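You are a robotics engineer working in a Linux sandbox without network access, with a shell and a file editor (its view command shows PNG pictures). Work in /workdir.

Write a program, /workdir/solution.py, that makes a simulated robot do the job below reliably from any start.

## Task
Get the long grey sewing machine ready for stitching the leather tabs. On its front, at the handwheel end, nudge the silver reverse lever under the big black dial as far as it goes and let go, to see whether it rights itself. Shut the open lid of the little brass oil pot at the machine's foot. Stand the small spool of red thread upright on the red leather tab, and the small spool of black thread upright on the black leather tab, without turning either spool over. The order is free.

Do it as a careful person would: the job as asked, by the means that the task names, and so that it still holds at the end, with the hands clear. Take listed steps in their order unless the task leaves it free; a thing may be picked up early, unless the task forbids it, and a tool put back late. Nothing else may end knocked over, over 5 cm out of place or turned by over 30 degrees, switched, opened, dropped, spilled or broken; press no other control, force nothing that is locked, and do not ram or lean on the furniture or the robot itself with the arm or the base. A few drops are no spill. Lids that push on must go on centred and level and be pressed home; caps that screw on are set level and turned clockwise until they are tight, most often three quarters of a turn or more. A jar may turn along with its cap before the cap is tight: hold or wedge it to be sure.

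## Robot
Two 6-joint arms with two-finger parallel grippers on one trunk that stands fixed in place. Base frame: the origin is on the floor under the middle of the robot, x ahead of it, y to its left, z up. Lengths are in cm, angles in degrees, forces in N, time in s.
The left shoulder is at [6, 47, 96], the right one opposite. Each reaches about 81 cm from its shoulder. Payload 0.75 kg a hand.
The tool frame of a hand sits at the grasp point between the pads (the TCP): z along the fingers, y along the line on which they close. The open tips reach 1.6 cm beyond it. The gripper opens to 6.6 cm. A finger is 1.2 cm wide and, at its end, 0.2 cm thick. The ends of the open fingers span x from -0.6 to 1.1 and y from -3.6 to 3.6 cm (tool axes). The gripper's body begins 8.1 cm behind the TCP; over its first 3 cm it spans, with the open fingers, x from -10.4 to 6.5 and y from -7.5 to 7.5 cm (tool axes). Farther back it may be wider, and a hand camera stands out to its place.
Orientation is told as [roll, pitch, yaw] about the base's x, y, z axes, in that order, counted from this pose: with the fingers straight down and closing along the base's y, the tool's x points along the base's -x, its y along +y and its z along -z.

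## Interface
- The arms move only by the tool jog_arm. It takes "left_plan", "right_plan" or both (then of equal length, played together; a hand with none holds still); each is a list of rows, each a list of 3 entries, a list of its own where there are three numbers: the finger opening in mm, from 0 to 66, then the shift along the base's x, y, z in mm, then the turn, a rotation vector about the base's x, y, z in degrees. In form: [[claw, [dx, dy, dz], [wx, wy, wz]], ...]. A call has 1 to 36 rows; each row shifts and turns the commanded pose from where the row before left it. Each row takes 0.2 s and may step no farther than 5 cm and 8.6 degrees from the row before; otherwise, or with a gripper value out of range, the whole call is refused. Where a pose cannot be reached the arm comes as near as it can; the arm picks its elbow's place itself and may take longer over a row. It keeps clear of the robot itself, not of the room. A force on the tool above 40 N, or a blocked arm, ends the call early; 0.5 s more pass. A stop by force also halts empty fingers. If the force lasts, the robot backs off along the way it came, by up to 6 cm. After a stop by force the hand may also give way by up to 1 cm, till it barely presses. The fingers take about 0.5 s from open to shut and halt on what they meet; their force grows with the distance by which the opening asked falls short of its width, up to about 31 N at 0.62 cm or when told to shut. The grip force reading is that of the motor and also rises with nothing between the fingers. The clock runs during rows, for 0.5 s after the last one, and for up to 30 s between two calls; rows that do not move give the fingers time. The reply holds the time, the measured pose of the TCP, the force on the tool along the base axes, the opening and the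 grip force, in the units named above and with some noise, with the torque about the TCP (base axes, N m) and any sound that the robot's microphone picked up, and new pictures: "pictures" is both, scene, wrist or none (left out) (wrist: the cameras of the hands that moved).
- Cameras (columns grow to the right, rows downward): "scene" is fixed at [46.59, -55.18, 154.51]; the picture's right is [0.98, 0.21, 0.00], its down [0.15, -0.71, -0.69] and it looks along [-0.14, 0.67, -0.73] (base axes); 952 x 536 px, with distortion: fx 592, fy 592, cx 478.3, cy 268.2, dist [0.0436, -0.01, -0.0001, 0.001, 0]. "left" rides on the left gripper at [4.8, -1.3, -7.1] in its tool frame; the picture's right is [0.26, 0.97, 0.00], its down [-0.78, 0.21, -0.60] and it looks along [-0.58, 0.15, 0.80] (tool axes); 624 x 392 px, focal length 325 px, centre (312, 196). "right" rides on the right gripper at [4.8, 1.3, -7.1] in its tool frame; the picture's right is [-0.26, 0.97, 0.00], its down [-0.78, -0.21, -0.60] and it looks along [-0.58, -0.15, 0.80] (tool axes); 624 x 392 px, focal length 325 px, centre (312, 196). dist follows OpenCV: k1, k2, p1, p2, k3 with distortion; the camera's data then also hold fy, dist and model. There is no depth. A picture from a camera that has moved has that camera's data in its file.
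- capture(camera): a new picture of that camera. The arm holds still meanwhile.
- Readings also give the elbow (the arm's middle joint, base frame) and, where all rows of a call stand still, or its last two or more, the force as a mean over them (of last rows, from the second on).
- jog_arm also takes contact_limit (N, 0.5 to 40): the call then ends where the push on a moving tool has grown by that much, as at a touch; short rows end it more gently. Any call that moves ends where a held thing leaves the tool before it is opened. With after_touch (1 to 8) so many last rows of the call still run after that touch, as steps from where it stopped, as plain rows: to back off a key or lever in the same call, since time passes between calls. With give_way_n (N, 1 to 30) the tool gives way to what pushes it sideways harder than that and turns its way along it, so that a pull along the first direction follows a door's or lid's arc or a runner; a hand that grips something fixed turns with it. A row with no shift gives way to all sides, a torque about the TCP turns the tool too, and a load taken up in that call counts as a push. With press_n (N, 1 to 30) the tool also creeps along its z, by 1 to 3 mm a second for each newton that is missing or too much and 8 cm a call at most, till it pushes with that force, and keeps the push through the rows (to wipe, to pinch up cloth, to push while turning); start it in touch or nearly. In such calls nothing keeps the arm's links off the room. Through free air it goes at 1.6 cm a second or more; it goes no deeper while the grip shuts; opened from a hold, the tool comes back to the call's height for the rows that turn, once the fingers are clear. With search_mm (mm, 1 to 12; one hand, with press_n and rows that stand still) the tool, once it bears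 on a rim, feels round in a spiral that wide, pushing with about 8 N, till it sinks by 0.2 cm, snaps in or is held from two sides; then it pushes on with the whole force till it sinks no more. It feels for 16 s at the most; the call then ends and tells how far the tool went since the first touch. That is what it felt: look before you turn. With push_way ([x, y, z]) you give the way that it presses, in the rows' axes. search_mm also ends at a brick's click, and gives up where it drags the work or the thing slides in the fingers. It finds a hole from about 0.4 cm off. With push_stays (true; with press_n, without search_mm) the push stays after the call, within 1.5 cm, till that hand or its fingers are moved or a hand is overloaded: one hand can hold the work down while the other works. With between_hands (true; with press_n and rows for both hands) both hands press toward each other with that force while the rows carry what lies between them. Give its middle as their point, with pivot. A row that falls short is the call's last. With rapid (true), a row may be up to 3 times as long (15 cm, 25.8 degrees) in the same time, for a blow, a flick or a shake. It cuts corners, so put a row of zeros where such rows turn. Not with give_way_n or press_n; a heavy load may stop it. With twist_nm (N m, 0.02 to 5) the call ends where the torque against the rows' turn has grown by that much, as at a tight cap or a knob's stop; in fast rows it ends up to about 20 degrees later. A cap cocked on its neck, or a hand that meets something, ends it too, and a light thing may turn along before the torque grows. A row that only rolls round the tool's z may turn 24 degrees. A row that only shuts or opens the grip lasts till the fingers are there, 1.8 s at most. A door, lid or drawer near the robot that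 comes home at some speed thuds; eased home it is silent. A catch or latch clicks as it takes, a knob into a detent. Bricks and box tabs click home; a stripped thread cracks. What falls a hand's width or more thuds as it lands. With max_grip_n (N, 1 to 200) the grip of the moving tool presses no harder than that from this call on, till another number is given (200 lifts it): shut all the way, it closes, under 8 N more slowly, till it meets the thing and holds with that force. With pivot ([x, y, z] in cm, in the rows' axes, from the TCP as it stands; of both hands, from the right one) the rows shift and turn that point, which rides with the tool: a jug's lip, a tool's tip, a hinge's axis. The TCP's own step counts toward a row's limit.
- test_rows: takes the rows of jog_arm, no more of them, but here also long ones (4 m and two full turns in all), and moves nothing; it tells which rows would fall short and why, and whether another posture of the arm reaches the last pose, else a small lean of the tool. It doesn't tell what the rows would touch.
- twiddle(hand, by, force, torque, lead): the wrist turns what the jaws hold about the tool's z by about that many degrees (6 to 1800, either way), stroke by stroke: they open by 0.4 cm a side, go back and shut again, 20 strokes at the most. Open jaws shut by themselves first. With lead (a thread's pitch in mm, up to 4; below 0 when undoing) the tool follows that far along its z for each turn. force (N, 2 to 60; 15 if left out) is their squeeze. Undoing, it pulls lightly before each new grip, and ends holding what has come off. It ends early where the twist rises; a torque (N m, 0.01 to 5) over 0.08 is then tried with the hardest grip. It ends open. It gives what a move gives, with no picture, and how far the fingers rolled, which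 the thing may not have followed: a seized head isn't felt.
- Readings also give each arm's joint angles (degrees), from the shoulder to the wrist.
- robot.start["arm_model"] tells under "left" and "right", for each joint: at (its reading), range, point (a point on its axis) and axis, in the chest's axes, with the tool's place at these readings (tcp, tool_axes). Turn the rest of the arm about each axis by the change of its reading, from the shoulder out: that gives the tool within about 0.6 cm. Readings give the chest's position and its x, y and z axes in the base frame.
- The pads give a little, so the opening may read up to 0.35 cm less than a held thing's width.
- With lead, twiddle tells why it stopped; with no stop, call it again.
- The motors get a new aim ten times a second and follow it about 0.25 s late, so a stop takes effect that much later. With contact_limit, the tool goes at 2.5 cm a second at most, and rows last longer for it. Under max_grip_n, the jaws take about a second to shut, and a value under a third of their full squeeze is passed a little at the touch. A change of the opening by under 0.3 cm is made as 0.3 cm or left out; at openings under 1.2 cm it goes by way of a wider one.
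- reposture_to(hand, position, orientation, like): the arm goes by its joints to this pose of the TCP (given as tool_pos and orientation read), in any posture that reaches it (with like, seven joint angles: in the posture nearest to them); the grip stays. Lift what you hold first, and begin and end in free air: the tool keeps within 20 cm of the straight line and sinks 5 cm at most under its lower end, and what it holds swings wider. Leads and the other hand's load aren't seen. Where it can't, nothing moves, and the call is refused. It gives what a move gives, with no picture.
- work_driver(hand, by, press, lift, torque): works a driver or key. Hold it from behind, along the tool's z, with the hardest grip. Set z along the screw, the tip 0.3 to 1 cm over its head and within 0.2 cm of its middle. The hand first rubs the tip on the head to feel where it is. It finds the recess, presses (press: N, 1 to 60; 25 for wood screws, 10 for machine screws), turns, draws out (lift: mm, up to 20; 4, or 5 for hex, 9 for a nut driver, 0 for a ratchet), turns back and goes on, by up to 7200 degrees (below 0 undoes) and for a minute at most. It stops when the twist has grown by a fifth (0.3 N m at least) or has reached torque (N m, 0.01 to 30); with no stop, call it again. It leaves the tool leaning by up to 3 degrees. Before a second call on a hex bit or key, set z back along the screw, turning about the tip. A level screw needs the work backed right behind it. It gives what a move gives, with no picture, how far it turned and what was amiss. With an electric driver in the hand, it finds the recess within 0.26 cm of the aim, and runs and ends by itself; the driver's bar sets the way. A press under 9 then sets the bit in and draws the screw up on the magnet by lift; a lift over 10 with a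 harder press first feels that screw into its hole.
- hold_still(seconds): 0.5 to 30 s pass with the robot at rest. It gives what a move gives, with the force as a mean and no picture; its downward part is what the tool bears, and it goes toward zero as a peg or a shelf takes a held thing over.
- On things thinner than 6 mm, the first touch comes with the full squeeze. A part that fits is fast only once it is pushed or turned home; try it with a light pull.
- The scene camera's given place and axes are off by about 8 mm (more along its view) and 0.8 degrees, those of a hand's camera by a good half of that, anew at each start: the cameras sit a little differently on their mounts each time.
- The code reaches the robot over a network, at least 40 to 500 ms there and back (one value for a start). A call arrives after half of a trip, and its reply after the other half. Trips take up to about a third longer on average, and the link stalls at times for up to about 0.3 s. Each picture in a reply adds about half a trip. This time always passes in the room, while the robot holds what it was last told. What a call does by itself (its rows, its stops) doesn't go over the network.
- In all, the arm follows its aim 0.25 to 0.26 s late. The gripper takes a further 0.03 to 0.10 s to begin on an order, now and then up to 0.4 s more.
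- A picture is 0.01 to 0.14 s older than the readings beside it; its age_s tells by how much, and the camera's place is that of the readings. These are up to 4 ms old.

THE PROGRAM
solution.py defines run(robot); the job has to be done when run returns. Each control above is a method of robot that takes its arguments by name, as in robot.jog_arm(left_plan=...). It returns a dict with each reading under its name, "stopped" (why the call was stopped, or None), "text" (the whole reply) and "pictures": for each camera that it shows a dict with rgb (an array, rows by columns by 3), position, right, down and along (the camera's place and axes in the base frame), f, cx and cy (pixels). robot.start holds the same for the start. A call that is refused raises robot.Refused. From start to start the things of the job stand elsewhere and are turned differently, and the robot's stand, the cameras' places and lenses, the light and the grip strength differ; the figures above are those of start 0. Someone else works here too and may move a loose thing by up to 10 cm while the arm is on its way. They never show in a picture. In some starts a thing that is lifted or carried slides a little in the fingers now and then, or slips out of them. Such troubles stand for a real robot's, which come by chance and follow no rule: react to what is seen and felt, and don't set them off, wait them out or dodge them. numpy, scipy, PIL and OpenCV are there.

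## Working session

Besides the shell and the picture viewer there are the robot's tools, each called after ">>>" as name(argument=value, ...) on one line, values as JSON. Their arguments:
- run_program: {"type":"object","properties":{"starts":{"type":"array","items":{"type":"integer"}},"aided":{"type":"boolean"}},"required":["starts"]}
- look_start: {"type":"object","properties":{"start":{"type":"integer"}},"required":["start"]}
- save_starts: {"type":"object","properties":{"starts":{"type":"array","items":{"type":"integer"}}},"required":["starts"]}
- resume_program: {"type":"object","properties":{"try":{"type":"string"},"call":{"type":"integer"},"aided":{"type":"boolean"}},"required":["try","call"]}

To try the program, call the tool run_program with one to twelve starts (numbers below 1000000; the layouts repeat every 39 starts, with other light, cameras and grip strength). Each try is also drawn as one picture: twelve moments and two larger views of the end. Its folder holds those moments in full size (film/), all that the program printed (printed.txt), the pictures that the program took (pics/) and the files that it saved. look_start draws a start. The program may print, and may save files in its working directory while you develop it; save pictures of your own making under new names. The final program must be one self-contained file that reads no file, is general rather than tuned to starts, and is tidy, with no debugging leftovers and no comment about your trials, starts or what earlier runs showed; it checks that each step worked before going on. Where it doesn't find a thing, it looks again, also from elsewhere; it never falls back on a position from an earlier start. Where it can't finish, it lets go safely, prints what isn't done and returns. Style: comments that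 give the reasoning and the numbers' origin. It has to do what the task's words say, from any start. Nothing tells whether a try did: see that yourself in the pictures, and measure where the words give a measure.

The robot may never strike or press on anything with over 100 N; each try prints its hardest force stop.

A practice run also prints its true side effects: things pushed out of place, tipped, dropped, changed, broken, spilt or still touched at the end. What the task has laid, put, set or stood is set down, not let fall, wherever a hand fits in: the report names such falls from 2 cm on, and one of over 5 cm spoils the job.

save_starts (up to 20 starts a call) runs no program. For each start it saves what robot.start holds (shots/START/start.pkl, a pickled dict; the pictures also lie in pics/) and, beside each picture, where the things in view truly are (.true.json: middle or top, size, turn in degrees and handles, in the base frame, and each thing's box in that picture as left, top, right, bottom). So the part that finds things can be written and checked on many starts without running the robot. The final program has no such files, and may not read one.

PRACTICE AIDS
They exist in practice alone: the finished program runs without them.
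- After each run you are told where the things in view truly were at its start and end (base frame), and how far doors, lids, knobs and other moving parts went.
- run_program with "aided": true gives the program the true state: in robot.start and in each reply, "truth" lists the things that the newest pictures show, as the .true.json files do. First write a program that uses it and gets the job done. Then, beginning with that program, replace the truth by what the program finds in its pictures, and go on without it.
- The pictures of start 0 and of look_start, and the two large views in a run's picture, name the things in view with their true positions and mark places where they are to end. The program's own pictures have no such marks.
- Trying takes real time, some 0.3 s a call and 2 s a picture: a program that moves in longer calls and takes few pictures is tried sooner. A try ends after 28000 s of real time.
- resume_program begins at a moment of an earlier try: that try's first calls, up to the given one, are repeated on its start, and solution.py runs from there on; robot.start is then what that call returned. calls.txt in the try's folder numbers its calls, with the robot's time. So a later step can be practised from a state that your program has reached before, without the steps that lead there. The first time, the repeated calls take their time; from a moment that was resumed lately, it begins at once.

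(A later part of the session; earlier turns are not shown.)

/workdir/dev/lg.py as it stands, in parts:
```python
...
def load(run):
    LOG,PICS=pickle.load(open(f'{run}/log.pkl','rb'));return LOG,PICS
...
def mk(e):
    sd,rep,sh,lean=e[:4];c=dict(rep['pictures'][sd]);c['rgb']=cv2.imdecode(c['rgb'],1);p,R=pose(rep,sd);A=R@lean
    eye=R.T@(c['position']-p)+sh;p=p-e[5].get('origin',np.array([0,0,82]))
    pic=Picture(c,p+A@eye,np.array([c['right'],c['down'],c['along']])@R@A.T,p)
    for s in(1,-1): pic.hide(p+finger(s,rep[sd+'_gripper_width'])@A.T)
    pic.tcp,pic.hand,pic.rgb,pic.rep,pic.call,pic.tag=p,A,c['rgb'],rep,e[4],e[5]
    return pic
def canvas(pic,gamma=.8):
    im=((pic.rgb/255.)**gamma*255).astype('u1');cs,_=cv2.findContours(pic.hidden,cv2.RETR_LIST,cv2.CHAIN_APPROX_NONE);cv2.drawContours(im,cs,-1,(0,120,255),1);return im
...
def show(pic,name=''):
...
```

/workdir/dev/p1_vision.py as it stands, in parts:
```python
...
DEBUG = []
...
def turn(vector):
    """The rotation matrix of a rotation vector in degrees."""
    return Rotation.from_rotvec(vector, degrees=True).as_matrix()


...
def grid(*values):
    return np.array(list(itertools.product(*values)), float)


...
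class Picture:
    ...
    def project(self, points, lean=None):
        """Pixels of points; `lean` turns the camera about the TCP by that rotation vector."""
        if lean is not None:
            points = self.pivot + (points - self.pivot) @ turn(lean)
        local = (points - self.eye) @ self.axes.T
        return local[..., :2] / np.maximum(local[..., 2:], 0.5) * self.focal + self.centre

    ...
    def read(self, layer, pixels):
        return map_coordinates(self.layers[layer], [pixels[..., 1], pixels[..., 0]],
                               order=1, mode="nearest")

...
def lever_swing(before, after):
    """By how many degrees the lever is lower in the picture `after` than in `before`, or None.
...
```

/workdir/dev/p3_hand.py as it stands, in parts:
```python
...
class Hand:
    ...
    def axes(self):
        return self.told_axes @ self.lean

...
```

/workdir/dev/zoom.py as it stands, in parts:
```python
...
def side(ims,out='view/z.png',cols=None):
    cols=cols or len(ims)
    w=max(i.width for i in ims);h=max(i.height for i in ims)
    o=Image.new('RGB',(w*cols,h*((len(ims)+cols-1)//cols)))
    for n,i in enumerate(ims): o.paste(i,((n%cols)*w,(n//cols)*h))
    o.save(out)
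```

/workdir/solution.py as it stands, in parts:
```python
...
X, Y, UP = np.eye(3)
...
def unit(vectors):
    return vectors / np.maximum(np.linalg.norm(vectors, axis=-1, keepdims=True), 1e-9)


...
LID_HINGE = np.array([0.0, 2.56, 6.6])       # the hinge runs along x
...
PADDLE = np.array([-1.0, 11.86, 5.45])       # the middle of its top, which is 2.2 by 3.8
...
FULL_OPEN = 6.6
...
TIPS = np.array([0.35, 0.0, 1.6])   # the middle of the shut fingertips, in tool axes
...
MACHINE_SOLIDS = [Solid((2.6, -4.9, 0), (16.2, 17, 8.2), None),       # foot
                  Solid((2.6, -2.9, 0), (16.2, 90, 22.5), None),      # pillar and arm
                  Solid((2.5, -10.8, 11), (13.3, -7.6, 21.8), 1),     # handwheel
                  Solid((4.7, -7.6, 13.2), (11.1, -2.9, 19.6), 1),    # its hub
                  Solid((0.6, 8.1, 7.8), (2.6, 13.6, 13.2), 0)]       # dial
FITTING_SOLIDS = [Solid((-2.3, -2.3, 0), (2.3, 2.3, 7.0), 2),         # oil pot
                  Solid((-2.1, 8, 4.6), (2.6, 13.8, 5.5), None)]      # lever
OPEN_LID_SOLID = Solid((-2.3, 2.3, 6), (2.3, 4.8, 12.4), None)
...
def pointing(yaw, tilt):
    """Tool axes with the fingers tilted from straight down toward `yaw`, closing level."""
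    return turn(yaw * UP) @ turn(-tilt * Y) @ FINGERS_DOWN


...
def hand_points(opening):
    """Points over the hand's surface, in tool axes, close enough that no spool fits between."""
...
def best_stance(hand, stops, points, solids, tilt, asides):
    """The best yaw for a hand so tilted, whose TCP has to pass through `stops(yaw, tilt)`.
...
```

```bash
cd /workdir && cat dev/p4_task.py
```

```text
# ---------------------------------------------------------------------------------------------
# The job
# ---------------------------------------------------------------------------------------------

COLOURS = ("red", "black")
GRIP_HEIGHT = 3.0     # on the spool's axis: above its centre of mass, the tips well off the table
CARRY_HEIGHT = 2.2    # of the spool's foot: over tabs and bed plate, yet a slip does little harm
GRIP_FORCE = 15.0
PUSH_TILT = 48        # for lever and lid: steeper, the hand's housing nears the machine's front

# Views for finding the machine, over the robot's own deck: the TCP, the yaw and the tilt.
MACHINE_VIEWS = [((30, 26, 110), -25, 22), ((30, 16, 110), -5, 22), ((28, 8, 112), -15, 15),
                 ((28, 34, 112), -15, 28), ((26, 20, 112), -45, 15), ((28, 40, 112), 10, 22)]
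# Points to look at, spread over the free table at the handwheel end, the nearer ones first.
TABLE_POINTS = [(-8, -12), (-19, -3), (-12, -25), (1, -20), (-7, 0), (-18, -14), (0, -33),
                (-15, -36), (11, -22), (-14, 10), (10, -34), (3, -12)]

Plan = namedtuple("Plan", "merit colour hand pick put")


def way_in(yaw, tilt):
    """The direction in which a hand closes in on a spool. It is a little flatter than the
    fingers, which keeps the whole spool in the camera's view."""
    return pointing(yaw, tilt + 15)[:, 2]


def stops_at(foot):
    """Where the TCP comes by in taking or leaving a spool that stands on `foot`."""
    grip = foot + GRIP_HEIGHT * UP
    return lambda yaw, tilt: np.vstack([grip - np.outer([0, 2.5, 5.5, 11], way_in(yaw, tilt)),
                                        grip + (CARRY_HEIGHT + 0.8) * UP])


class Job:
    def __init__(self, robot):
        self.left, self.right = Hand(robot, "left"), Hand(robot, "right")
        self.machine_found = self.lid_shut = False
        self.spools, self.tabs = {}, {}     # by colour, as last seen
        self.leads = []                     # places where one of them went missing
        self.standing = set()               # the colours whose spools were seen on their tabs
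        self.tried = []                     # colour, side and tilt of each attempt at a spool

    # ----- Getting about -----

    def solids(self, but=None):
        if not self.machine_found:
            return []
        spools = [spool_solid(foot) for colour, foot in self.spools.items() if colour != but]
        return MACHINE_SOLIDS + FITTING_SOLIDS + spools + ([] if self.lid_shut else [OPEN_LID_SOLID])

    def follow_route(self, hand, position, axes):
        poses = route(hand, position, axes, hand_points(hand.opening), self.solids())
        hand.play([row for pose in poses for row in hand.rows_to(*pose, step=4.0)])

    def park(self, hand):
        """Over the robot's own deck, in front of the shoulder: clear of table and other arm."""
        position = hand.shoulder + [24, 0, 16]
        if np.linalg.norm(hand.aim - position) > 3:
            self.follow_route(hand, position, pointing(0, 0))

    def travel(self, hand, position, axes):
        self.park(self.left if hand is self.right else self.right)
        self.follow_route(hand, position, axes)

    def look_at(self, hands, point, distance, tilts, asides=range(-70, 71, 10)):
        """Bring a camera to that distance, with the point between the fingertips in its picture.
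        The first of the hands and tilts that has room and ease is taken. Gives hand and picture."""
        for hand, tilt in itertools.product(hands, tilts):
            ahead = hand.eye + distance * unit(TIPS - hand.eye)
            stance = best_stance(hand, lambda *angles: (point - pointing(*angles) @ ahead)[None],
                                 hand_points(FULL_OPEN), self.solids(), tilt, asides)
            if stance.room > 2.0:
                axes = pointing(stance.yaw, tilt)
                dbg("look_at", hand.side, np.array(point), distance, np.round(stance, 1))
                self.travel(hand, point - axes @ ahead, axes)
                return hand, hand.look()
        raise Trouble("no hand can look there")

    def back_off(self, hand):
        """Leave what is between or under the fingers, by the steepest way that has room and ease."""
        # Friction holds a rising arm 1.5 below its command, so the command rises by that first.
        start, points = hand.tcp + 1.5 * UP, hand_points(hand.width) @ hand.axes.T

        def merit(slant):
            path = start + np.outer([2, 4, 6, 8], turn(-slant * hand.axes[:, 1]) @ UP)
            room = clearance(path[:, None] + points, self.solids())
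            return min(room, 1.8) + min(ease(hand, path, hand.axes), 0) - 0.005 * slant

        way = turn(-max(range(0, 76, 15), key=merit) * hand.axes[:, 1]) @ UP
        dbg("back_off", way)
        hand.play(hand.rows_to(start, step=0.8) + hand.rows_to(start + 8 * way, step=1.5))

    def let_go(self, hand, lowest):
        """Lower what the hand holds till it rests, take the arm's push off it again, and open."""
        # A spool gives a little in the fingers, so half a step already counts as stalling.
        stalled = hand.press_down(0.35, 0.7, lowest, share=0.5)
        dbg("down", hand.tcp, lowest, stalled)
        hand.go(hand.aim + 0.7 * UP)
        hand.grip(FULL_OPEN)

    def recover(self, hand):
        """After trouble: set down what is held, and bring the hand up and open."""
        if hand.holds:
            self.let_go(hand, lowest=1.8)
        elif hand.opening == 0 and hand.width > 0.3:   # a rim is pinched: just release it
            hand.grip(min(hand.width + 1.0, FULL_OPEN))
        if hand.opening < FULL_OPEN or self.machine_found and hand.tcp[2] < 10:
            self.back_off(hand)
            hand.grip(FULL_OPEN)

    def persist(self, step, tries):
        """Try a step till it ends without trouble. Tells whether it did."""
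        for _ in range(tries):
            try:
                step()
                return True
            except Trouble as trouble:
                dbg("TROUBLE", trouble)
                print(f"Trouble: {trouble}.")
            for hand in (self.left, self.right):
                try:
                    self.recover(hand)
                except Trouble as trouble:
                    print(f"Trouble in backing off: {trouble}.")
        return False

    # ----- The machine -----

    @property
    def pot_top(self):
        return LID_TOP if self.lid_shut else POT_RIM

    def learn(self, hand, fit):
        """Tell places from the machine as this fit has it. Gives the picture anew, in those terms."""
        hand.learn(fit)
        self.spools = {colour: foot - fit.values for colour, foot in self.spools.items()}
        self.tabs = {colour: Tab(tab.middle - fit.values, tab.yaw) for colour, tab in self.tabs.items()}
        return hand.picture()

    def find_machine(self):
        hand = self.left
        for position, yaw, tilt in MACHINE_VIEWS:
            self.travel(hand, np.array(position, float), pointing(yaw, tilt))
            fit = find_machine(hand.look(), POT_RIM, hand.lean_spread)
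            tag(kind="findmachine", fit=fit and tuple(fit))
            if fit:
                hand.learn(fit)
                self.right.move_origin(hand.origin)
                self.machine_found = True
                return
        raise Trouble("the oil pot and the dial were not found")

    def sight_machine(self, hand, distance, tilt):
        """Look at pot and dial from the front; if they don't show well, from elsewhere."""
        for point in ([0, 8, 9.5], [0, 10, 8], [0, 6, 8]):
            _, picture = self.look_at([hand], point, distance, [tilt, tilt - 10], hand.squarer)
            fit = fit_machine(picture, self.pot_top, np.zeros(3), 2.0, hand.lean_spread + 0.5) \
                or find_machine(picture, self.pot_top, hand.lean_spread)
            tag(kind="sight", fit=fit and tuple(fit), top=self.pot_top)
            if fit:
                return self.learn(hand, fit)
            distance += 3
        raise Trouble("the oil pot and the dial were lost from sight")

    def pushing_axes(self, tips):
        """The left hand's axes for bringing its shut fingertips to these places on the machine."""
        points = hand_points(0)
        stance = best_stance(self.left, lambda *angles: tips - pointing(*angles) @ TIPS,
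                             points[points[:, 2] < -2], MACHINE_SOLIDS, PUSH_TILT, self.left.squarer)
        dbg("stance", np.round(stance, 1))
        if stance.room < 0.5:
            raise Trouble("the left hand has no room to push")
        return pointing(stance.yaw, stance.tilt)

    def view_lever(self, position, axes):
        """A picture from right above the paddle. The pot barely shows, so the fit gets little play."""
        hand = self.left
        hand.go(position, axes, step=1.5)
        picture = hand.look()
        fit = fit_machine(picture, self.pot_top, np.zeros(3), 0.7, 0.7, least_in_view=0.1)
        tag(kind="lever", fit=fit and tuple(fit), top=self.pot_top)
        return self.learn(hand, fit) if fit else picture

    def try_lever(self):
        hand = self.left
        # The slanting fingertips touch with their lower edge, 0.35 under their middle.
        spot = PADDLE + 0.35 * UP
        for distance in (26, 20):
            self.sight_machine(hand, distance, PUSH_TILT)
        axes = self.pushing_axes(spot + np.outer([-2.3, 2.5], UP))
        above = spot + [-1, 0, 2.5] - axes @ TIPS
        before = self.view_lever(above, axes)
        hand.grip(0)
        touch = spot - hand.axes @ TIPS
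        hand.settle(touch + 0.9 * UP, 0.3)
        dbg("tips", hand.tips)
        # The paddle sinks by 2.2. A hand that stalls in the first half of that has met a stiff
        # spring and presses on; one that sinks by half as much again has slipped off.
        stalled = hand.press_down(0.5, 1.0, touch[2] - 3.3)
        if stalled and hand.tcp[2] > touch[2] - 1.3:
            stalled = hand.press_down(0.5, 2.0, touch[2] - 3.3)
        dbg("tips", hand.tips, stalled, hand.force)
        if not stalled or hand.tcp[2] > touch[2] - 1.3:
            raise Trouble("the lever was not felt to reach its stop")
        hand.go(above + 1.5 * UP, step=0.7)
        hand.grip(FULL_OPEN)
        swing = lever_swing(before, self.view_lever(hand.aim + above - hand.tcp, axes))
        dbg("swing", swing, DEBUG[-1][1].max())
        print("The reverse lever went to its stop and was let go;",
              "the picture does not tell whether it righted itself." if swing is None else
              "it righted itself." if swing < 7 else f"it stayed {swing} degrees down.")

    def shut_lid(self):
        hand = self.left
        # The lid reaches 5.9 from its hinge; the fingertips push it at 4, a little on the near side.
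        angles = np.radians([120, 100, 85, 70, 55, 40, 30])
        arc = LID_HINGE + np.c_[np.full(len(angles), -0.4), -4 * np.cos(angles), 4 * np.sin(angles)]
        behind = np.array([-0.4, 6.3, 10.3])   # in the gap between the open lid and the dial
        picture = self.sight_machine(hand, 20, PUSH_TILT)
        dbg("open lid looks shut", lid_looks_shut(picture), np.round(DEBUG[-1][1:], 2))
        axes = self.pushing_axes(np.vstack([behind, arc, arc[-1] - 1.5 * UP]))
        hand.grip(0)
        hand.go(behind + [-3.5, 0, 1] - axes @ TIPS, axes, step=1.5)
        tips = hand.axes @ TIPS
        hand.settle(behind - tips, 0.35)
        dbg("tips", hand.tips)
        lag = (hand.aim - hand.tcp) * X - 0.3 * Y
        hand.play([row for point in arc for row in hand.rows_to(point - tips + lag, step=0.5)])
        hand.press_down(0.5, 1.0, LID_TOP - 0.8 - tips[2])
        if hand.tips[2] > LID_TOP + 1.0:   # a stiff hinge
            hand.press_down(0.5, 2.0, LID_TOP - 0.8 - tips[2])
        dbg("tips", hand.tips, hand.force)
        self.lid_shut = True               # for now: it is out of the way, and the pot is taller
        self.back_off(hand)
        hand.grip(FULL_OPEN)
        self.lid_shut = lid_looks_shut(self.sight_machine(hand, 26, 35))
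        tag(kind="lid")
        dbg("lid looks shut", self.lid_shut, np.round(DEBUG[-1][1:], 2))
        if not self.lid_shut:
            raise Trouble("the lid does not look shut")
        print("The oil pot is shut.")

    # ----- Keeping track of spools and tabs -----

    def survey(self):
        """Look over the table till both spools and both tabs are known, or there is no more of it."""
        points, self.leads = self.leads + TABLE_POINTS, []
        for point in points:
            if len(self.spools) == len(self.tabs) == 2:
                return
            try:
                hand, picture = self.look_at([self.right, self.left], np.r_[point, 3], 32, [10, 25])
            except Trouble:
                continue
            spools = find_spools(picture, hand.lean_spread)
            tabs = {colour: find_tab(picture, colour, hand.lean_spread) for colour in COLOURS if colour not in self.tabs}
            self.spools = {**spools, **self.spools}
            self.tabs.update({colour: tab for colour, tab in tabs.items() if tab})
            dbg("search", {c: np.round(f, 1).tolist() for c, f in spools.items()}, {c: np.round([*t.middle, t.yaw], 1).tolist() for c, t in self.tabs.items()})
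            tag(kind="search", spools=spools, tabs={c: tuple(t) for c, t in self.tabs.items()})

    def lose_spool(self, colour):
        self.leads.append(self.spools.pop(colour)[:2])
        self.standing.discard(colour)
        raise Trouble(f"the {colour} spool is not where it was")

    def sight_spool(self, picture, colour, leeway):
        """Place a spool anew by this picture. It is trouble if it is not within `leeway` of where it
        was, or if the other one's place shows empty: that one may now stand in the hand's way."""
        before = self.spools[colour]
        foot = fit_spool(picture, colour, before, 0.7)
        if foot is None:
            foot = find_spools(picture, 1.0).get(colour)
        tag(kind="spool", colour=colour, before=before, foot=foot)
        dbg("spool", colour, before, foot)
        if foot is None or np.linalg.norm(foot - before) > leeway:
            self.lose_spool(colour)
        self.spools[colour] = foot
        for other, place in self.spools.items():
            if other != colour and in_plain_view(picture, place, self.solids(but=other)):
                seen = find_spools(picture, 1.0).get(other)
                dbg("other", other, place, seen)
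                if seen is None or np.linalg.norm(seen - place) > 3.5:
                    self.lose_spool(other)

    def inspect(self, colour):
        """Take a close look at a tab. Tells whether its spool stands on it with its whole foot."""
        before = self.tabs[colour]
        _, picture = self.look_at([self.right, self.left], before.middle + 3 * UP, 22, [10, 25, 40])
        tab = fit_tab(picture, colour, before, 1.0, 0.6) or find_tab(picture, colour, 1.0)
        tag(kind="tab", colour=colour, before=tuple(before), tab=tab and tuple(tab))
        dbg("tab", colour, np.r_[before], tab and np.r_[tab])
        if not tab:
            self.leads.append(self.tabs.pop(colour).middle[:2])
            raise Trouble(f"the {colour} tab is not where it was")
        self.tabs[colour] = tab
        if np.linalg.norm(self.spools[colour] - tab.middle) > TAB_LENGTH / 2:
            return False
        self.sight_spool(picture, colour, TAB_LENGTH / 2)
        tag(kind="inspect")
        along, across, _ = np.abs((self.spools[colour] - tab.middle) @ turn(tab.yaw * UP))
        dbg("INSPECT", colour, (self.spools[colour] - tab.middle) @ turn(tab.yaw * UP))
        rim = SPOOL_RADIUS + 0.3   # 0.3 for what the picture leaves in doubt
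        return along + rim < TAB_LENGTH / 2 and across + rim < TAB_WIDTH / 2

    # ----- Moving a spool -----

    def plan(self, colour):
        """The best hand and stances. The tilt stays the same, so the spool stays upright, and both
        stances turn to the same side, so the wrist need not pass through straight between them."""
        plans, points, solids = [], hand_points(FULL_OPEN), self.solids(but=colour)
        for hand, tilt, side in itertools.product((self.right, self.left), range(10, 56, 5), (1, -1)):
            pick, put = (best_stance(hand, stops_at(foot), points, solids, tilt, side * np.arange(0, 71, 5))
                         for foot in (self.spools[colour], self.tabs[colour].middle))
            # 20 degrees show the spool well; from 50 on the camera comes near the table. The right
            # hand has done the looking. What has been tried before is not tried again so readily.
            cost = 0.02 * abs(tilt - 20) + 0.1 * max(tilt - 50, 0) + (hand is self.left)
            cost += 0.2 * self.tried.count((colour, hand.side, tilt))
            plans.append(Plan(min(pick.merit, put.merit) - cost, colour, hand, pick, put))
        return max(plans, key=lambda plan: plan.merit)

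    def check_plan(self, plan):
        """Where room is short, plan anew from one picture of both the spool and the machine."""
        if plan.pick.room < 3.0:
            hand, picture = self.look_at([plan.hand], self.spools[plan.colour] + [0, 2, 3], 24, [25, 35, 45])
            fit = fit_machine(picture, self.pot_top, np.zeros(3), 1.5, hand.lean_spread)
            tag(fit=fit and tuple(fit), top=self.pot_top)
            self.sight_spool(self.learn(hand, fit) if fit else picture, plan.colour, 3.0)
            plan = self.plan(plan.colour)
        dbg("PLAN", plan.colour, plan.hand.side, np.round(plan.pick, 1), np.round(plan.put, 1))
        self.tried.append((plan.colour, plan.hand.side, plan.pick.tilt))
        if min(plan.pick.room, plan.put.room) < -0.5:   # the boxes are that much larger than the hand
            raise Trouble(f"no hand gets at the {plan.colour} spool")
        return plan

    def take(self, plan):
        """Close in with a look at each stage, and grip. Gives the spool's foot and axis in tool axes."""
        hand, colour = plan.hand, plan.colour
        way = way_in(plan.pick.yaw, plan.pick.tilt)

        def grip():
            return self.spools[colour] + GRIP_HEIGHT * UP

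        self.travel(hand, grip() - 11 * way, pointing(plan.pick.yaw, plan.pick.tilt))
        self.sight_spool(hand.look(), colour, 3.0)
        hand.go(grip() - 5.5 * way, step=1.5)
        self.sight_spool(hand.look(), colour, 1.5)
        for _ in range(3):
            hand.settle(grip(), 0.3)
            self.sight_spool(hand.look(), colour, 1.5)
            dbg("miss", (grip() - hand.tcp) @ hand.axes)
            if np.linalg.norm(grip() - hand.tcp) < 0.4:
                break
        hand.grip(0, max_grip_n=GRIP_FORCE)
        self.check_hold(hand, colour)
        return self.sight_held(hand, hand.look(), hand.axes.T @ (self.spools[colour] - hand.tcp), hand.axes[2])

    def check_hold(self, hand, colour):
        if not hand.holds:
            raise Trouble(f"the {colour} spool is not in the fingers")

    def sight_held(self, hand, picture, foot, axis):
        """How the spool sits in the fingers now, or, failing that, how it sat; in tool axes."""
        seen = fit_held_spool(picture, hand.tcp + hand.axes @ foot, hand.axes @ axis)
        tag(kind="held", foot=seen and seen[0], axis=seen and seen[1])
        dbg("held", foot, seen and hand.axes.T @ (seen[0] - hand.tcp), seen and np.degrees(seen[1][:2]), DEBUG[-1][1])
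        return (hand.axes.T @ (seen[0] - hand.tcp), hand.axes.T @ seen[1]) if seen else (foot, axis)

    def carry(self, plan, foot, axis):
        """Bring the held spool over its tab, low and slowly. Gives where the TCP has to set it down."""
        hand, colour = plan.hand, plan.colour
        axes = pointing(plan.put.yaw, plan.put.tilt)
        height = hand.tcp[2] + CARRY_HEIGHT
        hand.settle(np.r_[hand.tcp[:2], height], 0.7)
        self.check_hold(hand, colour)
        spool = foot + cylinder(0 * axis, SPOOL_HEIGHT * axis, SPOOL_RADIUS)
        over = np.r_[(self.tabs[colour].middle - axes @ foot)[:2], height]
        points = np.vstack([hand_points(hand.width), spool])
        for position, turned in route(hand, over, axes, points, self.solids(but=colour), level=True):
            hand.go(np.r_[position[:2], hand.aim[2] + 0.7 * (height - hand.tcp[2])], turned, step=1.5)
            self.check_hold(hand, colour)
        picture = hand.look()
        foot, axis = self.sight_held(hand, picture, foot, axis)
        picture.hide(hand.tcp + (foot + cylinder(0 * axis, SPOOL_HEIGHT * axis, SPOOL_RADIUS)) @ hand.axes.T)
        tab = fit_tab(picture, colour, self.tabs[colour], 1.0, 0.25)
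        tag(kind="over", colour=colour, before=tuple(self.tabs[colour]), tab=tab and tuple(tab))
        dbg("tab", np.r_[self.tabs[colour]], tab and np.r_[tab])
        if tab:
            self.tabs[colour] = tab
        return self.tabs[colour].middle - hand.axes @ foot

    def move_spool(self, plan):
        hand = plan.hand
        foot, axis = self.take(plan)
        try:
            rest = self.carry(plan, foot, axis)
            hand.settle(rest + 1.0 * UP, 0.4)
            self.let_go(hand, rest[2] - 1.5)
            dbg("rest", hand.tcp - rest)
        finally:
            # Whether set down or slipped, the spool is now about under the fingers.
            self.spools[plan.colour] = (hand.tcp + hand.axes @ foot) * [1, 1, 0]
            if hand.opening == 0: hand.look(); tag(kind="trouble")  # DEBUG
        self.back_off(hand)

    def stand_spools(self):
        self.sight_machine(self.right, 29, 35)
        for _ in range(8):
            self.survey()
            known = set(self.spools) & set(self.tabs)
            plans = [self.plan(colour) for colour in COLOURS if colour in known - self.standing]
            if not plans:
                raise Trouble("a spool or a tab was not found")
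            colour = max(plans, key=lambda plan: plan.merit).colour
            if self.inspect(colour):
                self.standing.add(colour)
            else:
                # Both spools get a look after this: the other may be knocked or moved meanwhile.
                self.standing.clear()
                self.move_spool(self.check_plan(self.plan(colour)))
            if len(self.standing) == 2:
                print("Both spools stand on their tabs.")
                return
        raise Trouble("the spools do not stay on their tabs")

    def stand_clear(self):
        for hand in (self.right, self.left):
            self.park(hand)


def run(robot):
    try:
        job = Job(robot)
        found = job.persist(job.find_machine, 2)
        steps = [("the reverse lever was not tried to its stop", job.try_lever, 3),
                 ("the oil pot is not shut", job.shut_lid, 3),
                 ("the spools do not both stand on their tabs", job.stand_spools, 8)]
        undone = [what for what, step, tries in steps if not (found and job.persist(step, tries))]
        if not job.persist(job.stand_clear, 2):
            undone.append("the hands are not clear")
        print("Not done: " + "; ".join(undone) + "." if undone else "The machine is ready.")
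    finally:
        dump()
```

```bash
cd /workdir && cat dev/lg.py; echo ------; cat dev/tp.py; echo ------; cat dev/lay.py; echo -----; cat dev/d.sh dev/build.sh; ls runs
```

```text
import sys,pickle,glob
sys.path.insert(0,'dev')
exec(open('dev/p1_vision.py').read()+open('dev/p2_room.py').read())
from zoom import side,Image,ImageDraw
def load(run):
    LOG,PICS=pickle.load(open(f'{run}/log.pkl','rb'));return LOG,PICS
def pose(rep,sd): return np.array(rep[sd+'_tool_pos']),Rotation.from_euler('xyz',rep[sd+'_orientation'],degrees=True).as_matrix()@FINGERS_DOWN
def mk(e):
    sd,rep,sh,lean=e[:4];c=dict(rep['pictures'][sd]);c['rgb']=cv2.imdecode(c['rgb'],1);p,R=pose(rep,sd);A=R@lean
    eye=R.T@(c['position']-p)+sh;p=p-e[5].get('origin',np.array([0,0,82]))
    pic=Picture(c,p+A@eye,np.array([c['right'],c['down'],c['along']])@R@A.T,p)
    for s in(1,-1): pic.hide(p+finger(s,rep[sd+'_gripper_width'])@A.T)
    pic.tcp,pic.hand,pic.rgb,pic.rep,pic.call,pic.tag=p,A,c['rgb'],rep,e[4],e[5]
    return pic
def canvas(pic,gamma=.8):
    im=((pic.rgb/255.)**gamma*255).astype('u1');cs,_=cv2.findContours(pic.hidden,cv2.RETR_LIST,cv2.CHAIN_APPROX_NONE);cv2.drawContours(im,cs,-1,(0,120,255),1);return im
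def draw(im,pic,parts,lean=None,col=(0,255,0)):
    for pt in parts:
        uv=pic.project(pt.points,lean);cv2.polylines(im,[cv2.convexHull((uv*16).astype('i4'))],True,col,1,cv2.LINE_AA,4)
def label(im,t):
    im=Image.fromarray(im);ImageDraw.Draw(im).text((3,378),t,fill=(255,255,0));return im
def show(pic,name=''):
    im=canvas(pic);t=pic.tag;k=t.get('kind')
    if t.get('fit'): draw(im,pic,machine_parts(t['fit'][0],t.get('top',6.5)),t['fit'][1])
    if k=='search':
        for f in t['spools'].values(): draw(im,pic,spool_parts(f))
        for c,v in t['tabs'].items(): draw(im,pic,tab_parts(c,*v))
    if k in('spool','inspect'):
        if t['foot'] is None: draw(im,pic,spool_parts(t['before']),col=(255,0,255))
    if t.get('foot') is not None: draw(im,pic,spool_parts(t['foot'],UP if t.get('axis') is None else t['axis']))
    if t.get('tab'): draw(im,pic,tab_parts(t['colour'],*t['tab']))
    elif k in('tab','over'): draw(im,pic,tab_parts(t['colour'],*t['before']),col=(255,0,255))
    return label(im,f'{name} {pic.call} {k}')
if __name__=='__main__':
    run=glob.glob('runs/'+sys.argv[1])[0];L,P=load(run)
    if len(sys.argv)==2: print([(i,e[4],e[5].get('kind')) for i,e in enumerate(P)])
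    else:
        sel=[e for e in P if str(e[4]) in sys.argv[2:] or e[5].get('kind') in sys.argv[2:]]
        side([show(mk(e),run[5:]) for e in sel[:12]],cols=min(3,len(sel)))
------
import sys,time,types
sys.path.insert(0,'dev')
exec(open('solution.py').read())
from lay import layout
def fake(s):
    T=layout(s);o=np.array([x for x in T if x['name']=='reverse lever'][0]['pivot'])-[4.7,8.36,5]
    j=Job.__new__(Job);j.machine_found=j.lid_shut=True;j.failed=[]
    for sd,y in(('left',47),('right',-47)):
        setattr(j,sd,types.SimpleNamespace(side=sd,shoulder=np.array([6,y,96.])-o,lean=np.eye(3),eye=np.array([4.8,1.3*-np.sign(y),-7.1])))
    j.spools=dict(zip(COLOURS,[np.r_[x['centre'][:2],82]-o for x in T if x['name']=='thread spool']))
    j.tabs=dict(zip(COLOURS,[Tab(np.r_[x['centre'][:2],82.3]-o,0) for x in T if x['name']=='leather tab']))
    return j
if __name__=='__main__':
  for s in range(26):
    j=fake(s);t0=time.time();line=f'{s:2d}'
    for c in COLOURS:
        p=j.plan(c);a,b=p.pick,p.put
        line+=f" | {p.hand.side[0]} m{p.merit:5.1f} t{a.tilt} y{a.yaw:4.0f} r{a.room:4.1f} e{ease(p.hand,stops_at(j.spools[c])(a.yaw,a.tilt),pointing(a.yaw,a.tilt)):4.1f} put y{b.yaw:4.0f} r{b.room:4.1f}"
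    spot=PADDLE+.35*UP;tips=spot+np.outer([-2.3,2.5],UP);pts=hand_points(0)
    st=best_stance(j.left,lambda *a:tips-pointing(*a)@TIPS,pts[pts[:,2]<-2],MACHINE_SOLIDS,48)
    print(line,'lever',np.round(st,1)[:3],round(time.time()-t0,1))
------
import json,pickle,numpy as np
def layout(s):
    T=json.load(open(f'shots/{s}/pics/000_scene.true.json'))['things']
    return T
if __name__=='__main__':
    T=layout(0)
    for x in T: print(json.dumps(x)[:330])
    for s in range(26):
        T=layout(s);d=pickle.load(open(f'shots/{s}/start.pkl','rb'))
        lv=[x for x in T if x['name']=='reverse lever'][0];o=np.array(lv['pivot'])-[4.7,8.36,5]
        lid=[x for x in T if x['name']=='oil reservoir lid']
        f=lambda x:np.round(np.array(x['centre'])[:2]-o[:2],0).astype(int).tolist()
        print(s,o.round(1)[:2],'lid',lid and lid[0]['now'],'sp',[f(x) for x in T if x['name']=='thread spool'],'tab',[f(x) for x in T if x['name']=='leather tab'],'cam',np.round(d['pictures']['scene']['position']).astype(int),'L',np.round(d['left_tool_pos']).astype(int),'R',np.round(d['right_tool_pos']).astype(int))
-----
#!/bin/sh
# d.sh run from to : compact debug log
sed -n "${2:-1},${3:-9999}p" /workdir/runs/$1/dbg.txt | sed 's/, /,/g; s/np.float64//g; s/  */ /g' | cut -c1-${W:-200}
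#!/bin/sh
cd /workdir; cat dev/p1_vision.py dev/p0_debug.py dev/p2_room.py dev/p3_hand.py dev/p4_task.py > solution.py; python3 -c "import ast;ast.parse(open('solution.py').read())"
003_start0
004_start0
005_start0
006_start0
006_start3
007_start0
007_start1
007_start10
007_start18
007_start5
007_start9
008_start10
008_start18
008_start5
008_start9
009_start10
009_start11
009_start18
009_start20
009_start8
009_start9
```

```bash
cd /workdir && cat > dev/z7.py <<'E'
exec(open('dev/lg.py').read().split("if __name__")[0])
ims=[]
for r in ['009_start10','009_start11','009_start8']:
    L,P=load('runs/'+r)
    s=[e for e in P if e[5].get('kind') in('sight','lid') and e[0]=='left']
    for e in (s[0],s[2],s[3]): ims.append(show(mk(e),r))
side(ims,cols=3)
E
python3 dev/z7.py
```

```text
(no output)
```

View /workdir/view/z.png

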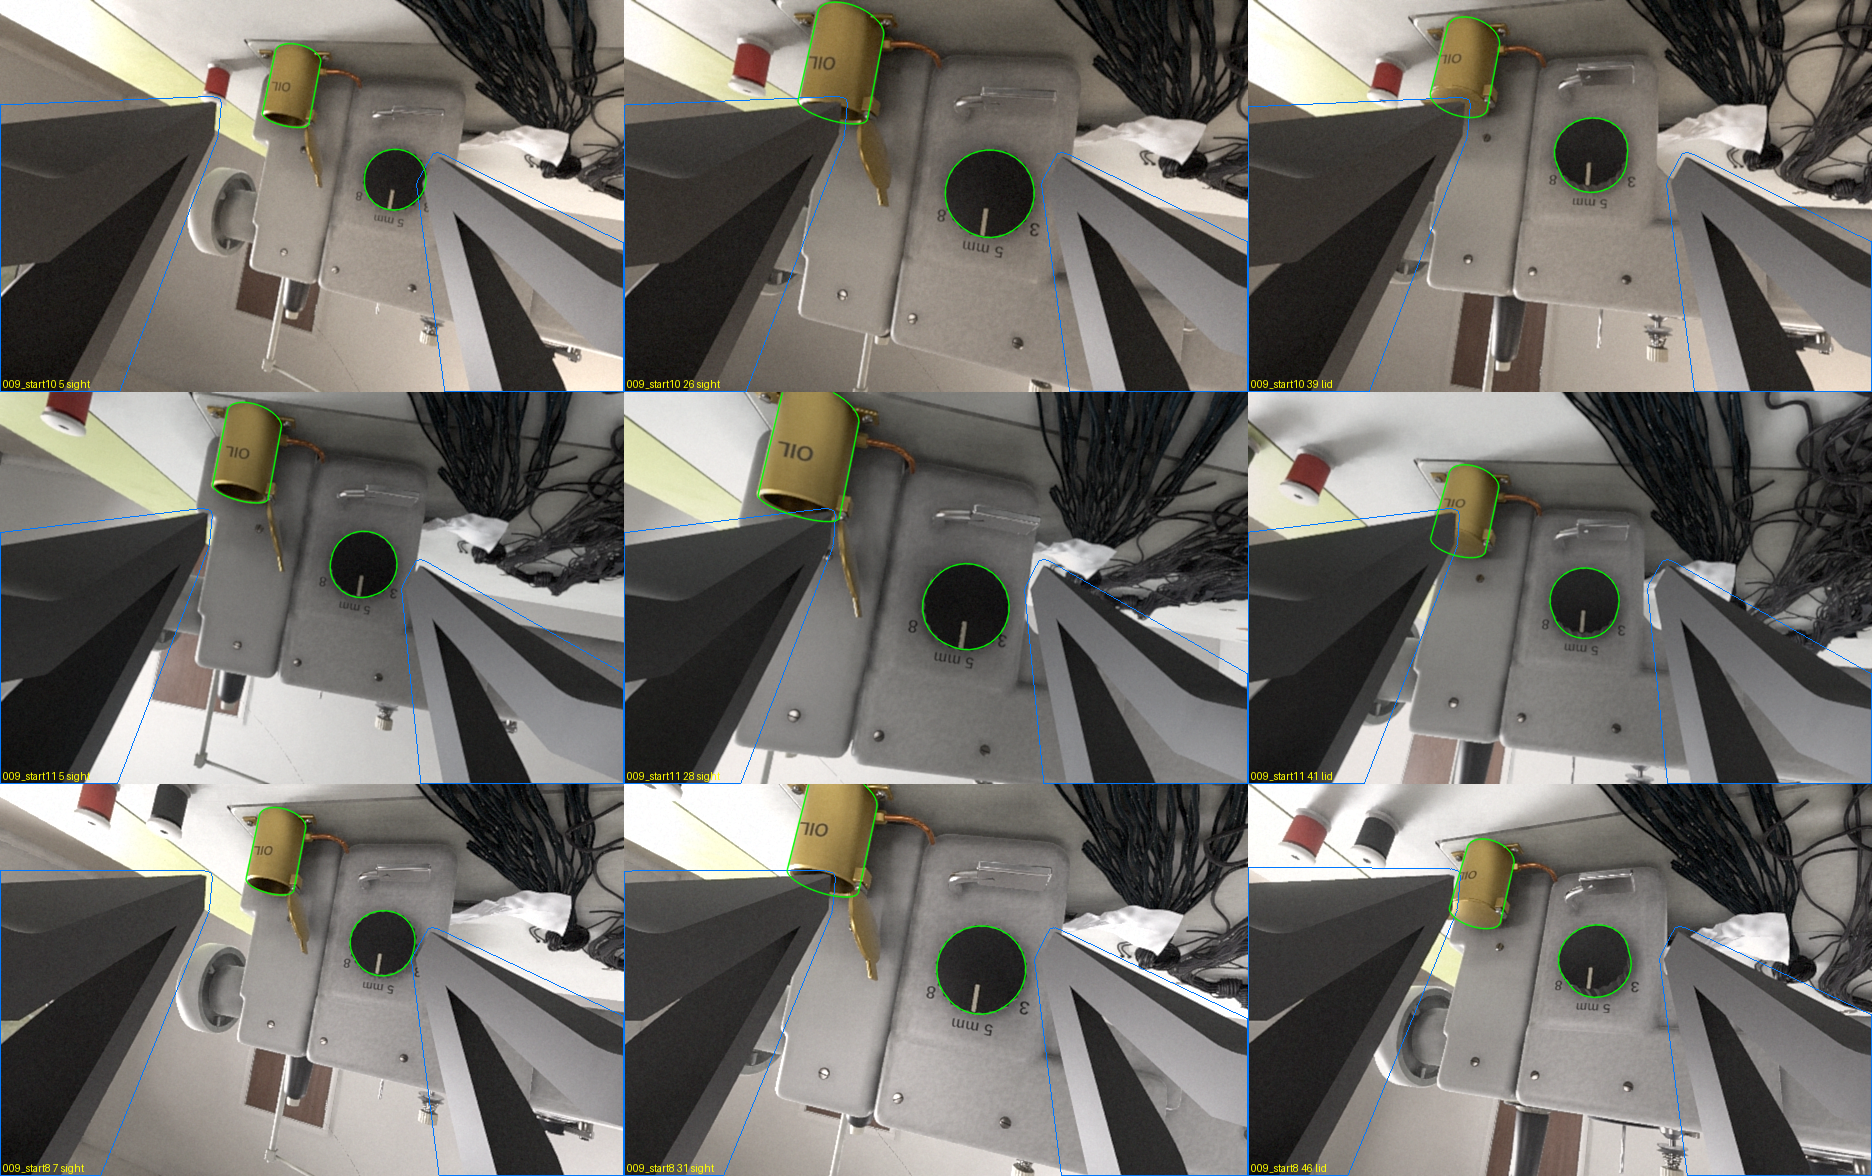

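```bash
cd /workdir && python3 dev/lay.py | tail -26 | cut -c1-120; cat > dev/reach.py <<'E'
import sys,time,types
sys.path.insert(0,'dev')
exec(open('solution.py').read())
def hands(o):
    return [types.SimpleNamespace(side=sd,shoulder=np.array([6,y,96.])-o,lean=np.eye(3),eye=np.array([4.8,1.3*-np.sign(y),-7.1]),squarer=np.arange(20,70,10)*np.sign(y)) for sd,y in(('left',47),('right',-47))]
sol=MACHINE_SOLIDS+FITTING_SOLIDS+[OPEN_LID_SOLID]
def look(hand,point,distance,tilt,asides):
    ahead = hand.eye + distance * unit(TIPS - hand.eye)
    st = best_stance(hand, lambda *angles: (point - pointing(*angles) @ ahead)[None],hand_points(FULL_OPEN), sol, tilt, asides)
    return f'{st.yaw:4.0f}' if st.room>2 else '   -'
if __name__=='__main__':
  for x in (48,53.3,58.3,63.3,68):
    for y in (-10,-3.4,4,11.6,18):
        o=np.array([x,y,82.]);L,R=hands(o);line=f'{x:5.1f} {y:5.1f} L'
        for d,t in((26,48),(20,48),(20,38),(26,35)): line+=look(L,np.array([0,7,9.]),d,t,L.squarer)
        spot=PADDLE+.35*UP;tips=spot+np.outer([-2.3,2.5],UP);pts=hand_points(0)
        st=best_stance(L,lambda *a:tips-pointing(*a)@TIPS,pts[pts[:,2]<-2],MACHINE_SOLIDS,48,L.squarer);line+=f' lever {st.yaw:4.0f} r{st.room:4.1f}'
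        angles = np.radians([120, 100, 85, 70, 55, 40, 30])
        arc = LID_HINGE + np.c_[np.full(len(angles), -0.4), -4 * np.cos(angles), 4 * np.sin(angles)]
        tips=np.vstack([[-0.4, 6.3, 10.3],arc,arc[-1]-1.5*UP])
        st=best_stance(L,lambda *a:tips-pointing(*a)@TIPS,pts[pts[:,2]<-2],MACHINE_SOLIDS,48,L.squarer);line+=f' lid {st.yaw:4.0f} r{st.room:4.1f}  R'
        for d,t in((29,35),(29,25),(29,45),(35,35),(35,45)): line+=look(R,np.array([0,7,9.]),d,t,R.squarer)
        line+=' |'
        for d,t in((29,35),(29,25),(29,45),(35,35),(35,45)): line+=look(R,np.array([0,7,9.]),d,t,[0,-10])
        print(line)
E
python3 dev/reach.py
```

```text
0 [53.3  6.6] lid 110.0 sp [[-14, -14], [-1, -10]] tab [[-8, -25], [-21, 0]] cam [ 47 -55 155] L [ 31  74 109] R [ 27 -1
1 [63.3  6.6] lid 110.0 sp [[-11, -14], [-16, 0]] tab [[-13, -27], [-21, 0]] cam [ 79 -36 169] L [ 31  74 109] R [ 27 -1
2 [58.3  6.6] lid 110.0 sp [[-2, -29], [-4, -19]] tab [[-20, -23], [-21, 0]] cam [ 57 -72 188] L [ 31  17 110] R [ 28  -
3 [53.3  6.6] lid 110.0 sp [[-13, -19], [-10, -14]] tab [[-4, -25], [-21, 0]] cam [ 27 -90 176] L [ 31  18 114] R [ 27 -
4 [53.3 11.6] lid 110.0 sp [[-6, -26], [-7, -13]] tab [[-20, -16], [-21, 0]] cam [ 65  49 154] L [ 28  22 116] R [ 28  -
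5 [53.3 11.6] lid 110.0 sp [[6, -15], [-9, -5]] tab [[-18, -28], [-21, 0]] cam [ 64 -25 177] L [ 28  76 109] R [ 28  -8 
6 [53.3 -3.4] lid 110.0 sp [[-18, -12], [-5, -2]] tab [[-15, -24], [-21, 0]] cam [ 65 -60 149] L [ 35  69 109] R [ 26 -1
7 [53.3 -3.4] lid 110.0 sp [[3, -19], [-14, -13]] tab [[-16, -23], [-21, 0]] cam [ 31 -68 150] L [ 28   8 110] R [ 32 -1
8 [53.3  1.6] lid 110.0 sp [[-7, -15], [-6, -8]] tab [[-17, -23], [-21, 0]] cam [ 67 -40 159] L [ 28   8 110] R [ 28  -9
9 [53.3 -3.4] lid 110.0 sp [[-1, -9], [-3, -14]] tab [[-20, -14], [-21, 0]] cam [-21 106 185] L [ 35  69 109] R [ 30 -19
10 [53.3  6.6] lid 110.0 sp [[3, -11], [-17, -12]] tab [[-14, -23], [-21, 0]] cam [ 77 -39 207] L [ 30  74 109] R [ 28  
11 [58.3 11.6] lid 110.0 sp [[-2, -14], [-4, -19]] tab [[-16, -16], [-21, 0]] cam [ 72  68 173] L [ 22  68 112] R [ 29  
12 [63.3  6.6] lid 110.0 sp [[-1, -19], [-8, -12]] tab [[-18, -26], [-21, 0]] cam [ 77 -23 178] L [ 31  73 109] R [ 28  
13 [53.3  6.6] lid 110.0 sp [[-18, -28], [-11, -11]] tab [[-19, -16], [-21, 0]] cam [ 30  64 143] L [ 26  13 114] R [ 28
14 [53.3  6.6] lid 110.0 sp [[1, -23], [-8, -1]] tab [[-13, -14], [-21, 0]] cam [ 51  62 144] L [ 30  19 110] R [ 27 -11
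15 [53.3  6.6] lid 110.0 sp [[-3, -18], [-13, -12]] tab [[-11, -22], [-21, 0]] cam [ 53  59 145] L [ 27  12 110] R [ 27 
16 [53.3  6.6] lid 110.0 sp [[-3, -26], [-18, -8]] tab [[-15, -24], [-21, 0]] cam [ 47  95 167] L [ 31  73 109] R [ 27 -
17 [53.3  6.6] lid 110.0 sp [[-5, -25], [-5, -12]] tab [[-14, -28], [-21, 0]] cam [ 60  41 159] L [ 31  18 110] R [ 27 -
18 [53.3  6.6] lid 110.0 sp [[-21, -17], [0, -6]] tab [[-19, -26], [-21, 0]] cam [ 62  50 149] L [ 30  19 110] R [ 27  -
19 [53.3 11.6] lid 110.0 sp [[-20, -17], [-18, -9]] tab [[-18, -26], [-21, 0]] cam [ 28 -58 147] L [ 36  27 110] R [ 29 
20 [53.3 -3.4] lid 110.0 sp [[1, -15], [-13, -24]] tab [[-19, -17], [-21, 0]] cam [-49 -43 182] L [ 36  68 108] R [ 29 -
21 [53.3  6.6] lid 110.0 sp [[-13, -28], [-12, -21]] tab [[-19, -26], [-21, 0]] cam [  1 -99 156] L [ 31  18 110] R [ 28
22 [53.3  6.6] lid 110.0 sp [[-8, -28], [-8, 0]] tab [[-8, -19], [-21, 0]] cam [ 56 -41 164] L [ 31  18 110] R [ 28  -8 
23 [53.3 -3.4] lid 110.0 sp [[-11, -26], [-8, -6]] tab [[-18, -15], [-21, 0]] cam [ 22 -71 146] L [ 28   7 110] R [ 31 -
24 [53.3  1.6] lid 110.0 sp [[-15, -29], [-1, -15]] tab [[-19, -12], [-21, 0]] cam [ 68 -37 167] L [ 26  65 112] R [ 26 
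25 [58.3  1.6] lid 110.0 sp [[0, -24], [-5, -13]] tab [[-14, -9], [-21, 0]] cam [ 59  59 142] L [ 31  17 110] R [ 27 -11
 48.0 -10.0 L -34 -39 -38 -42 lever   -8 r 3.1 lid  -31 r 2.1  R  42  40  44  48  50 |  62  60  64  68  70
 48.0  -3.4 L -31 -25 -34 -39 lever  -14 r 2.9 lid   -7 r 3.0  R  45  43  47  50  52 |  65  63  67  70  72
 48.0   4.0 L -26 -20 -29 -34 lever   -8 r 3.1 lid   -2 r 3.2  R  48  46  49  52  54 |  68  66  69  72  74
 48.0  11.6 L -20 -14 -23 -28 lever  -10 r 3.0 lid   -6 r 3.0  R  50   -  51  54  56 |  70   -  71  74  76
 48.0  18.0 L -23 -17 -16 -22 lever   -3 r 3.2 lid   -9 r 2.9  R   -   -  53  56  57 |  72   -  73  76  77
 53.3 -10.0 L -29 -34 -34 -38 lever  -15 r 2.9 lid    0 r-inf  R  37  36  39  42  44 |  57  56  59  62  64
 53.3  -3.4 L -26 -31 -30 -34 lever  -10 r 3.0 lid  -24 r 2.3  R  41  39  42  45  47 |  61  59  62  65  67
 53.3   4.0 L -21 -26 -25 -30 lever   -4 r 3.1 lid   -9 r 2.9  R  44  42  45  48  50 |  64  62  65  68  70
 53.3  11.6 L -15 -19 -18 -23 lever   -7 r 3.1 lid   -2 r 3.1  R  46   -  47  50  52 |  66   -  67  70  72
 53.3  18.0 L -18 -13 -12 -17 lever   -1 r 3.2 lid   -6 r 3.0  R   -   -  49  52  53 |   -   -  69  62  73
 58.3 -10.0 L -35 -31 -30 -34 lever  -12 r 3.0 lid    0 r-inf  R  33  32  34  38  40 |  53  52  54  58  60
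 58.3  -3.4 L -32 -27 -26 -31 lever   -7 r 3.1 lid    0 r-inf  R  37  35  38  41  43 |  57  55  58  61  63
 58.3   4.0 L -17 -22 -21 -25 lever  -12 r 3.0 lid   -6 r 3.0  R  40   -  41  44  46 |  60   -  61  64  66
 58.3  11.6 L -10 -16 -15 -19 lever   -5 r 3.1 lid  -10 r 2.9  R   -   -  44  47  48 |   -   -  64  67  68
 58.3  18.0 L -14  -9  -9 -13 lever    1 r 3.2 lid   -4 r 3.1  R   -   -   -   -  50 |   -   -  66   -  70
 63.3 -10.0 L -32 -28 -27 -31 lever  -19 r 2.8 lid    0 r-inf  R  29  28  30  34  35 |  49  48  50  54  55
 63.3  -3.4 L -28 -24 -23 -27 lever  -15 r 2.9 lid    0 r-inf  R  33   -  34  37  39 |  53  52  54  57  59
 63.3   4.0 L -23 -19 -18 -22 lever   -9 r 3.0 lid  -13 r 2.7  R  37   -  38  41  42 |  57   -  58  61  62
 63.3  11.6 L -17 -13 -12 -16 lever   -3 r 3.2 lid   -7 r 2.9  R   -   -  41   -  45 |   -   -  61  53  65
 63.3  18.0 L -11  -7  -6 -10 lever    3 r 3.1 lid   -2 r 3.2  R   -   -   -   -  47 |   -   -   -   -  57
 68.0 -10.0 L -29 -25   - -28 lever    0 r-inf lid    0 r-inf  R  26   -  27  30  32 |  46  45  47  50  52
 68.0  -3.4 L -25 -21 -21 -24 lever  -13 r 3.0 lid    0 r-inf  R  30   -  31  34  35 |  50   -  51  54  55
 68.0   4.0 L -20 -16 -16 -19 lever   -7 r 3.1 lid    0 r-inf  R   -   -  35  37  39 |   -   -  55  47  59
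 68.0  11.6 L -14 -10 -10 -13 lever   -1 r 3.2 lid   -6 r 3.0  R   -   -   -   -  42 |   -   -   -   -  62
 68.0  18.0 L  -8  -4  -4  -7 lever    4 r 3.1 lid   -1 r 3.2  R   -   -   -   -   - |   -   -   -   -  54
```

```bash
cd /workdir && cat > dev/z8.py <<'E'
exec(open('dev/lg.py').read().split("if __name__")[0])
import glob
def pic2(e):
    p=mk(e);t=p.tag
    if t.get('fit'):
        v,lean=t['fit'][:2]
        R=turn(lean);p.eye=p.pivot+R@(p.eye-p.pivot)-v;p.axes=p.axes@R.T;p.pivot=p.pivot-v
    return p
ims=[]
for r in sorted(glob.glob('runs/00[89]*')):
    L,P=load(r)
    s=[e for e in P if e[5].get('kind')=='lever']
    if len(s)<2: continue
    b,a=pic2(s[0]),pic2(s[1])
    patch = PADDLE + grid(np.linspace(-1.5, 1.0, 26), np.linspace(-1.6, 1.6, 9), [0])
    print(r,lever_swing(b,a),np.round(DEBUG[-1][1][[0,2,4,6,8,12,16,20,24,28]],2),np.round(a.eye-b.eye,2))
    for p in (b,a):
        im=canvas(p)
        for q in p.project(patch[[0,8,-1,-9]]): cv2.circle(im,tuple(q.astype(int)),2,(255,0,0),-1)
        ims.append(Image.fromarray(im[:260,130:490]))
side(ims[:20],cols=4)
E
python3 dev/z8.py
```

```text
runs/008_start9 0 [ 0.01 -0.01  0.91  0.22  0.11 -0.06  0.06  0.14 -0.   -0.01] [0.62 0.18 0.69]
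runs/009_start10 3 [0.05 0.15 0.18 0.52 0.38 0.24 0.25 0.38 0.29 0.05] [ 0.4  -0.15  0.29]
runs/009_start11 0 [ 0.18  0.28  0.8   0.27  0.24  0.16  0.14 -0.01  0.15  0.33] [0.56 0.01 0.42]
runs/009_start18 0 [0.28 0.31 0.63 0.57 0.34 0.24 0.08 0.18 0.15 0.16] [ 0.64 -0.41  1.02]
runs/009_start20 0 [-0.03  0.14  0.87  0.33  0.21 -0.02  0.09 -0.03 -0.12 -0.11] [ 0.36 -0.35  0.35]
runs/009_start8 0 [-0.34 -0.04  0.5   0.48  0.14 -0.13  0.04  0.24  0.18  0.07] [ 0.62 -0.51  0.89]
runs/009_start9 0 [-0.23 -0.22  0.68  0.46  0.19  0.09  0.04  0.12  0.16 -0.01] [ 0.11 -0.21  1.31]
```

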